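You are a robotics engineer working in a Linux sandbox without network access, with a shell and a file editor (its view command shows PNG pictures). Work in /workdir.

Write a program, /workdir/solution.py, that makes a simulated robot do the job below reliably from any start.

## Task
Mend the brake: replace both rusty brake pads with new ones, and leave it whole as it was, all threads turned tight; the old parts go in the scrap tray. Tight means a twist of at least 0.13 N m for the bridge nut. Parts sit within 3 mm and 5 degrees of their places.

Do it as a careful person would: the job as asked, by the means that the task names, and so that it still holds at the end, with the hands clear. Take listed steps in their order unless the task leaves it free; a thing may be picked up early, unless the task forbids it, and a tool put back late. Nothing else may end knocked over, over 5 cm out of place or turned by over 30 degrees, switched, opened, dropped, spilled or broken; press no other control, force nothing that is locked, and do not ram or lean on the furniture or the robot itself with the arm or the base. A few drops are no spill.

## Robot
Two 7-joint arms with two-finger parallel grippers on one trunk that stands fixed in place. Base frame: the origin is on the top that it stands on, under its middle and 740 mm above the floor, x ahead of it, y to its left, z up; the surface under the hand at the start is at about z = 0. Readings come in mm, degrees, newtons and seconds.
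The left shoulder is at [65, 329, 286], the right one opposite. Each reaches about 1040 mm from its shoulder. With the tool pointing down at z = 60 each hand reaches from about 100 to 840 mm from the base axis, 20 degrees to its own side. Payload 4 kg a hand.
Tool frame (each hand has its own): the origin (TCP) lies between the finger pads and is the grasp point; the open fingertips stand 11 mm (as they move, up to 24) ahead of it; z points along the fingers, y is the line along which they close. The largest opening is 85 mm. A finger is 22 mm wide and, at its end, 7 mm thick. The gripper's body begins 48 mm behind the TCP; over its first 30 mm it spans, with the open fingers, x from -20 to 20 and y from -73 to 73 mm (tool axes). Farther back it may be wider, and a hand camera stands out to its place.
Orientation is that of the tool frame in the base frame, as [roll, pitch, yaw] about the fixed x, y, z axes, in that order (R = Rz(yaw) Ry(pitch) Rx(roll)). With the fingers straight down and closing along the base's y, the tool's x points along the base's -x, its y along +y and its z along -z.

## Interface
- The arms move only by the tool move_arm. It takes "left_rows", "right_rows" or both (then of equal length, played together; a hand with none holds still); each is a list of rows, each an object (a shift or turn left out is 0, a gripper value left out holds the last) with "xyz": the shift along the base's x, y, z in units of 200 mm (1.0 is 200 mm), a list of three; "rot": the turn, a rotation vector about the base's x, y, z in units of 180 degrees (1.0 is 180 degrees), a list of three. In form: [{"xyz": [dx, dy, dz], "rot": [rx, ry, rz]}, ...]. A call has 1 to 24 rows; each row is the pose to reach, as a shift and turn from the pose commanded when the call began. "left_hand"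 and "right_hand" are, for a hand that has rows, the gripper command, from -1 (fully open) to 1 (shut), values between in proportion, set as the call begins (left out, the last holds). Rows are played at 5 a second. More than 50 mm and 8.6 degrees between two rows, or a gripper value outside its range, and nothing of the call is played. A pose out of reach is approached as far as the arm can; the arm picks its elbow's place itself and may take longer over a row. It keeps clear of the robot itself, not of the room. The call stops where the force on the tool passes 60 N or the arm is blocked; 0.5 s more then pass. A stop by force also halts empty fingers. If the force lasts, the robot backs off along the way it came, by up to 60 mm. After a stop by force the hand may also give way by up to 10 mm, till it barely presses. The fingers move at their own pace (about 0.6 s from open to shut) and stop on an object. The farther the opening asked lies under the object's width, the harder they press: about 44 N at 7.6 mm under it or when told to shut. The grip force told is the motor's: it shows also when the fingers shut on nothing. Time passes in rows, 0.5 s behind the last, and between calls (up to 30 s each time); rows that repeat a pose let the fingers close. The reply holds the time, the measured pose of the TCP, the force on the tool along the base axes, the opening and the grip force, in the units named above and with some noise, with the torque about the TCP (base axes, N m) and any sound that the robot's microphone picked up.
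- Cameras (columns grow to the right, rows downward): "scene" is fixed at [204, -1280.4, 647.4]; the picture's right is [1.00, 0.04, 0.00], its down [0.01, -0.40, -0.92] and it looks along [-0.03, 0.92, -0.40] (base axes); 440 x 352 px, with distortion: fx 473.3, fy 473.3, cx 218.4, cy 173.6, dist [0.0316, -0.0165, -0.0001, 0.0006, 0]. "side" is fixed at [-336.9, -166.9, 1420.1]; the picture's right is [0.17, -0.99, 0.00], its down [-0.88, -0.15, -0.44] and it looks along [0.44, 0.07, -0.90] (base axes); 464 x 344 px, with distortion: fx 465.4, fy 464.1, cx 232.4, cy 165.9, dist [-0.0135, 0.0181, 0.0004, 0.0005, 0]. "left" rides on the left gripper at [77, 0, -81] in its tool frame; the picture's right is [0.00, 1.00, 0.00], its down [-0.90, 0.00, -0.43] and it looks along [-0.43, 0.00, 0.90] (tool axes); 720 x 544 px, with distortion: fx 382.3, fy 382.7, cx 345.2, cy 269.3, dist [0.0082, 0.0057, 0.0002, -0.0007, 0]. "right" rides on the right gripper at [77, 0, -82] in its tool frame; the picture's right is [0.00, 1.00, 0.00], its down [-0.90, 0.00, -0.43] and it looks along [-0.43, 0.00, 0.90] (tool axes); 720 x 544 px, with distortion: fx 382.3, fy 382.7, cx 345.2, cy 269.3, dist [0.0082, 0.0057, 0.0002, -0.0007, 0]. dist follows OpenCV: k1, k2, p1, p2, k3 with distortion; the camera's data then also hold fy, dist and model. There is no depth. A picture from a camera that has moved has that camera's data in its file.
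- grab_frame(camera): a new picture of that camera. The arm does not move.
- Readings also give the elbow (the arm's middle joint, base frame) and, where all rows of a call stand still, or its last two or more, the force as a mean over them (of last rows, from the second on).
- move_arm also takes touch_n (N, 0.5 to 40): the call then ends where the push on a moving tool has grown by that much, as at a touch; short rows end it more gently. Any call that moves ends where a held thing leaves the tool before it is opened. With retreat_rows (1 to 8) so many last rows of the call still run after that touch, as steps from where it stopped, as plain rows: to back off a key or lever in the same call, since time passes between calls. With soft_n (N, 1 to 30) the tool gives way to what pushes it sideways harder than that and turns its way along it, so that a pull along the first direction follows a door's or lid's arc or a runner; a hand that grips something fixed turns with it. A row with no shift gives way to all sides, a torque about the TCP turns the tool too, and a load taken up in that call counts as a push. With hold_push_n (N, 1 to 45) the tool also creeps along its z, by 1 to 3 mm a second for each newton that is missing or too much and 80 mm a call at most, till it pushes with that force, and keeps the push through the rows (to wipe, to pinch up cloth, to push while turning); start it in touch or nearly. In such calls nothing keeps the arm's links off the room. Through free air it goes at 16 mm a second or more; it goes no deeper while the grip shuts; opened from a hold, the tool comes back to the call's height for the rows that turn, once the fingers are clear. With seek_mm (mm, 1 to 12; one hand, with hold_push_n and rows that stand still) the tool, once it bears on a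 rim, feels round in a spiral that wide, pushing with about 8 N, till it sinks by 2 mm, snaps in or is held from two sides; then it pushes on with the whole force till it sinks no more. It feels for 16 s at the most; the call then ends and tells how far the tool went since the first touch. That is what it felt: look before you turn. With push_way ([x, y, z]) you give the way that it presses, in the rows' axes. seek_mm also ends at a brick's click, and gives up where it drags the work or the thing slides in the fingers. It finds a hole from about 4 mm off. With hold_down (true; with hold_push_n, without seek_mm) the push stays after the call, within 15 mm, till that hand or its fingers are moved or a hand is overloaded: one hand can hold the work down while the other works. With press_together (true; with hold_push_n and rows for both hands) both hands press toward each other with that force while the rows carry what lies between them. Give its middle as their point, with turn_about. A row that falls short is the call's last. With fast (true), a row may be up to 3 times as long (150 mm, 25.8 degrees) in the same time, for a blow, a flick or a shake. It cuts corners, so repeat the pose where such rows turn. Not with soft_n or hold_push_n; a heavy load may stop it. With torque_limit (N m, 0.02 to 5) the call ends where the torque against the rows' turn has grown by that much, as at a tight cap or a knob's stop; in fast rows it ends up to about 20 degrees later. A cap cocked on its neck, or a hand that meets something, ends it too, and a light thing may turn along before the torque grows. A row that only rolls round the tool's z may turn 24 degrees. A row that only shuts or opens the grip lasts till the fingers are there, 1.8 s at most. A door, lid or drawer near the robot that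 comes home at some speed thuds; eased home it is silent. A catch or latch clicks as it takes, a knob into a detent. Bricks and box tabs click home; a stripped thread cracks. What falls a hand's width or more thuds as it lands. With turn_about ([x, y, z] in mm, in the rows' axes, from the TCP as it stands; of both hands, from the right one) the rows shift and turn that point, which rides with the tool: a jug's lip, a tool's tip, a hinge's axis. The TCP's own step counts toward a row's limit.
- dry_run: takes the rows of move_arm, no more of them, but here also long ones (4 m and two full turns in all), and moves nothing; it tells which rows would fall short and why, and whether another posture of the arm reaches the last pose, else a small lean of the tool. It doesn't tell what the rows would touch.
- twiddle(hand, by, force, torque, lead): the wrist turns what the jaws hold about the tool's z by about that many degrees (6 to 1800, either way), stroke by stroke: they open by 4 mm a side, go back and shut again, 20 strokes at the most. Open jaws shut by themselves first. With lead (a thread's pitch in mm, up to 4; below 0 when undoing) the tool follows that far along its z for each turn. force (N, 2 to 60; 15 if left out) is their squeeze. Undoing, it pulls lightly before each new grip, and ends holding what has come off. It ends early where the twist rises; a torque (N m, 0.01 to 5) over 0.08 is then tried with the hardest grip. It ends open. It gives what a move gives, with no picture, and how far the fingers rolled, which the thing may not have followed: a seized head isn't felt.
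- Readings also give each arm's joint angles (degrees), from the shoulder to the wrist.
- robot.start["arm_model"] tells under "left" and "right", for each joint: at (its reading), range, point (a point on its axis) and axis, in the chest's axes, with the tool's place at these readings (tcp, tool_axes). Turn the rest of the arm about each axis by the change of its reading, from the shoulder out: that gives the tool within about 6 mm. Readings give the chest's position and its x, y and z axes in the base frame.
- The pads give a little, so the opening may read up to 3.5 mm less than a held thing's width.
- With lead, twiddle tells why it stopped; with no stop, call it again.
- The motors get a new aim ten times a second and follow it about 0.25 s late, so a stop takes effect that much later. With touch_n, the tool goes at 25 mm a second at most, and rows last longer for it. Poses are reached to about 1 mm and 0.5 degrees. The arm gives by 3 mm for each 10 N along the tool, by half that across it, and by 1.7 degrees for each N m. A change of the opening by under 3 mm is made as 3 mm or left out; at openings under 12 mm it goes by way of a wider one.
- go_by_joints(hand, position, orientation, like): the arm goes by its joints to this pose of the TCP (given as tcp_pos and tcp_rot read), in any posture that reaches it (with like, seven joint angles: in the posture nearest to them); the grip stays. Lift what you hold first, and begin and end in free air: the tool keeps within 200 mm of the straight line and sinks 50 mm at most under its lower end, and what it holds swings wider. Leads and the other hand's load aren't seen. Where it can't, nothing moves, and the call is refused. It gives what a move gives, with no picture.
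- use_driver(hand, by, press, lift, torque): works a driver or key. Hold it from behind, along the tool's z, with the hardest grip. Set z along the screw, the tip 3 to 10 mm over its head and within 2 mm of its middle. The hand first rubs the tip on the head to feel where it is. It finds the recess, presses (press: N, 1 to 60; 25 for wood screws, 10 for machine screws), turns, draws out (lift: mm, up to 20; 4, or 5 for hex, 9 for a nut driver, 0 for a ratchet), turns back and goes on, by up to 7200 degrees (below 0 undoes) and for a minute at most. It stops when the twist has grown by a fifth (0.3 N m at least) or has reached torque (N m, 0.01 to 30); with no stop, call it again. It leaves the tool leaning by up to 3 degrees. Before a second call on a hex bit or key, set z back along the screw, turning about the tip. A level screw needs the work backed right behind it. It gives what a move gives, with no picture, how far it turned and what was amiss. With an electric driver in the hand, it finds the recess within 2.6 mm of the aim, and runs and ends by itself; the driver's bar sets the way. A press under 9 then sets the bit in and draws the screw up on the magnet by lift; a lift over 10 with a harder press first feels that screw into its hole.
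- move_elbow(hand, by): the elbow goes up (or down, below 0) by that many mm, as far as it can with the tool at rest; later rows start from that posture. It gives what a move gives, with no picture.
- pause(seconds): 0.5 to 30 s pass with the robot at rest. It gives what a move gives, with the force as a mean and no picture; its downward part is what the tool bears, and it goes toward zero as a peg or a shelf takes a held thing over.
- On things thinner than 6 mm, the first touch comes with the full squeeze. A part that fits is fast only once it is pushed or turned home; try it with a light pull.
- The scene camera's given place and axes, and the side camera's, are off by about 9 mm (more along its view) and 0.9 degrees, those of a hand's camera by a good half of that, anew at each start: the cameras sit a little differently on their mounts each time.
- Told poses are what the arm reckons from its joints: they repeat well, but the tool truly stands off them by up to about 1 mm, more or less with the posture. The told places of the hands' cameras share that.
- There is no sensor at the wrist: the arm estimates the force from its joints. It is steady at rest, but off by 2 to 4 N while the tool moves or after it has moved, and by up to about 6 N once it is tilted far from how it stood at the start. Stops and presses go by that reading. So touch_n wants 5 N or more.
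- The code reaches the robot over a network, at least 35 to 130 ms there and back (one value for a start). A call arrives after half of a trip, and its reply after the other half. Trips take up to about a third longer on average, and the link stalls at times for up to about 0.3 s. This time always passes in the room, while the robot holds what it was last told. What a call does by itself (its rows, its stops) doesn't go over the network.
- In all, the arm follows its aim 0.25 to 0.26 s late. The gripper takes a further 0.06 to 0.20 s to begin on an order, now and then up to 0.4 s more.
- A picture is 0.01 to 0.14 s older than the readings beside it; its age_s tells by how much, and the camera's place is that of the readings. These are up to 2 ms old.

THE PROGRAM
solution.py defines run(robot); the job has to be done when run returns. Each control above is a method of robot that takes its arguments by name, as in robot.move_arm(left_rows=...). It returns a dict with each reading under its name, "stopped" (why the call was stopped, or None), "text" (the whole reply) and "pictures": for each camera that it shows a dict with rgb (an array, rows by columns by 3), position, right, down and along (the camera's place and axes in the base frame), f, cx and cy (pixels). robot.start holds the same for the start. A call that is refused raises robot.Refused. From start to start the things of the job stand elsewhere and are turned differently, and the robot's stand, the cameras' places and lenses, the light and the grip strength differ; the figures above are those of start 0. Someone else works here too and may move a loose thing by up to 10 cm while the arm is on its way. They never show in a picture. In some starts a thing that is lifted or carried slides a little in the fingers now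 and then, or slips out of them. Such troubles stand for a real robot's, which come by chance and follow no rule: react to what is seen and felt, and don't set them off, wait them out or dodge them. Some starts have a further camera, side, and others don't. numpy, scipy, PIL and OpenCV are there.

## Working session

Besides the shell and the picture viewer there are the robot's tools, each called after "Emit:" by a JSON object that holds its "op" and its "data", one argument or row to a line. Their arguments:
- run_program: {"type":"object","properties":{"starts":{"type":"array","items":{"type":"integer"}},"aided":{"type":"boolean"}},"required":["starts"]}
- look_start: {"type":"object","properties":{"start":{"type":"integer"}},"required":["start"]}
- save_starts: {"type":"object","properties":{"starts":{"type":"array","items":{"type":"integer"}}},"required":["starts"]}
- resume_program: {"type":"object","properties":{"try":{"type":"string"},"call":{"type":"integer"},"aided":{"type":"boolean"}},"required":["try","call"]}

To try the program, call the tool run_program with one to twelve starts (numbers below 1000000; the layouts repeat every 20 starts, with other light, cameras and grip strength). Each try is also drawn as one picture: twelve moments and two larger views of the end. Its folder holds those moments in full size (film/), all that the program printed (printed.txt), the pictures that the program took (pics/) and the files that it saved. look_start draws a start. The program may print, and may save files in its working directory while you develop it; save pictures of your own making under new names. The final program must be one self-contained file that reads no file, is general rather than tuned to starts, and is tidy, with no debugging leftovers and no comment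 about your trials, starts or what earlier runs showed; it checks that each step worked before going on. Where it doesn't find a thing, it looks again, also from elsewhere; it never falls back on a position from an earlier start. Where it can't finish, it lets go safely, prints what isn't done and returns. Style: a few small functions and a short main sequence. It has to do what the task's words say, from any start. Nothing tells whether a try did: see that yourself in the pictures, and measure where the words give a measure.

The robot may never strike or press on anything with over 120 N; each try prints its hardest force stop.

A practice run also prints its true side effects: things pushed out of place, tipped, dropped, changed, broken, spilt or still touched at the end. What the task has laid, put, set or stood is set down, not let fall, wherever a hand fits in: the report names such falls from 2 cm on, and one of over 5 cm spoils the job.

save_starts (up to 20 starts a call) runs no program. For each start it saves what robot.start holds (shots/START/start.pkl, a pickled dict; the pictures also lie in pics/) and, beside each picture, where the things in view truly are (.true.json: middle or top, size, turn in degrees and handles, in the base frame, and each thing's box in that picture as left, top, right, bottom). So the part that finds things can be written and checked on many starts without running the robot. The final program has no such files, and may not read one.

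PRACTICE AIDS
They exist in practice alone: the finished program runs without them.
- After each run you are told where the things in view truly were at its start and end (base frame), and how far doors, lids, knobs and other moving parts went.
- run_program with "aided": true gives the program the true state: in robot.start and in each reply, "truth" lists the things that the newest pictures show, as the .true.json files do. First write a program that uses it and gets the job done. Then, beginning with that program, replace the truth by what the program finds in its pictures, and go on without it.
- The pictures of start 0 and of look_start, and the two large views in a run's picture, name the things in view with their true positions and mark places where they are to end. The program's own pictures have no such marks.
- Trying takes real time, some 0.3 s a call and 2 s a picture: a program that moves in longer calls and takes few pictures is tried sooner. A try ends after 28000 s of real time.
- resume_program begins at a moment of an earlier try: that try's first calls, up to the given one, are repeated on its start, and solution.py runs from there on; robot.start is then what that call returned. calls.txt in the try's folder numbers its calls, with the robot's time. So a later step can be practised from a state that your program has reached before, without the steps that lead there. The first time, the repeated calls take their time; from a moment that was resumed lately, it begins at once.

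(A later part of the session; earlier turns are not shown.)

```bash
cd /workdir && md5sum solution.py && wc -l solution.py && grep -nE "truth|pickle|open\(" solution.py | head; ls runs | tail -14; ls runs/046_start73
```

```text
6b58ce4fce3f70aa6e3ba2f03e6116bb  solution.py
1549 solution.py
044_start6
045_start6
046_start71
046_start72
046_start73
046_start74
046_start75
046_start76
046_start77
046_start78
046_start79
046_start80
046_start81
046_start82
calls.txt
film
film.png
pics
printed.txt
solution.py
```

View /workdir/runs/046_start73/film.png

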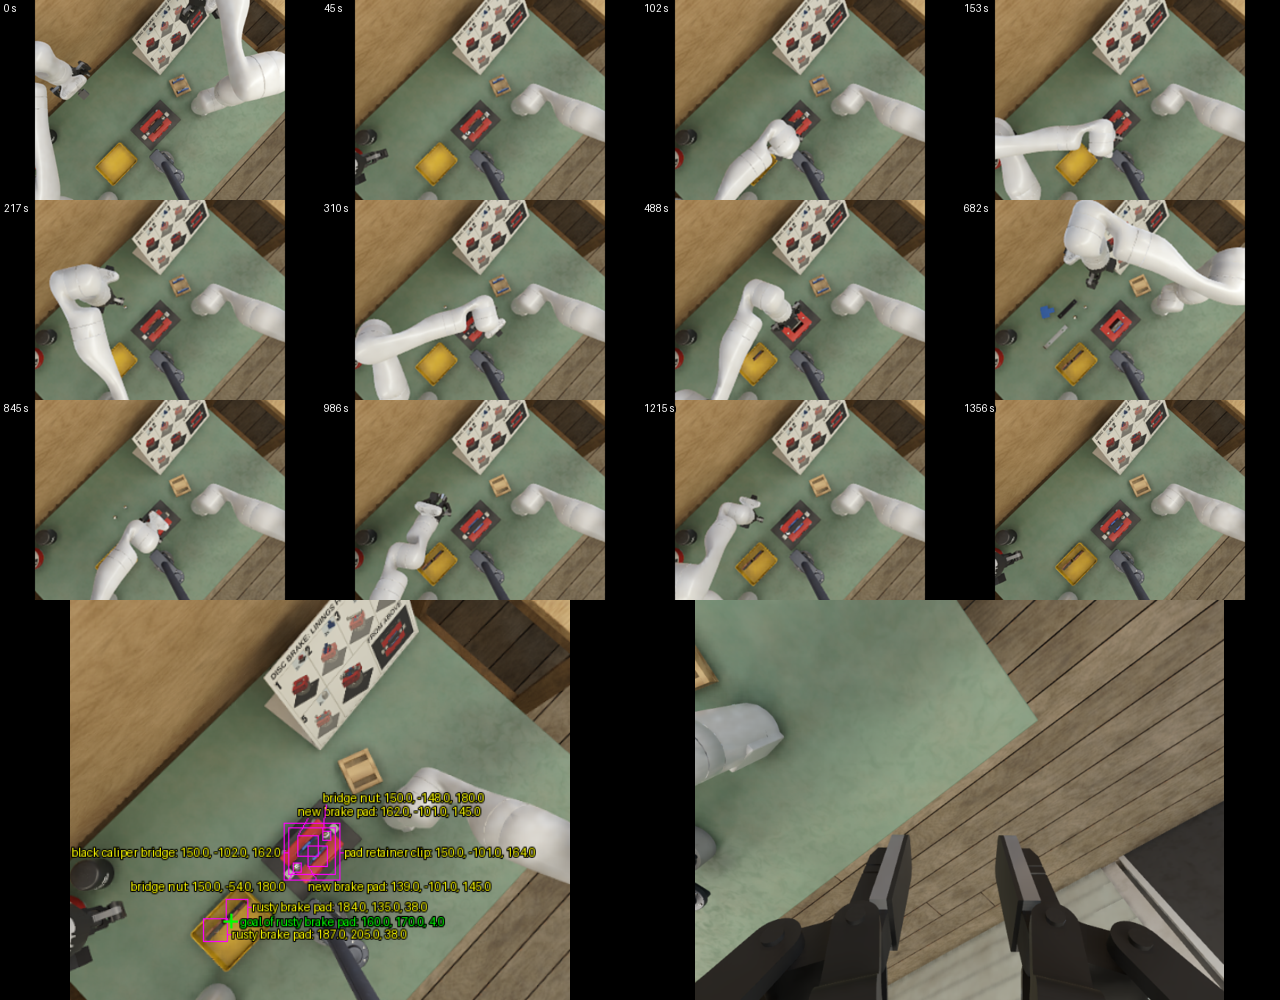

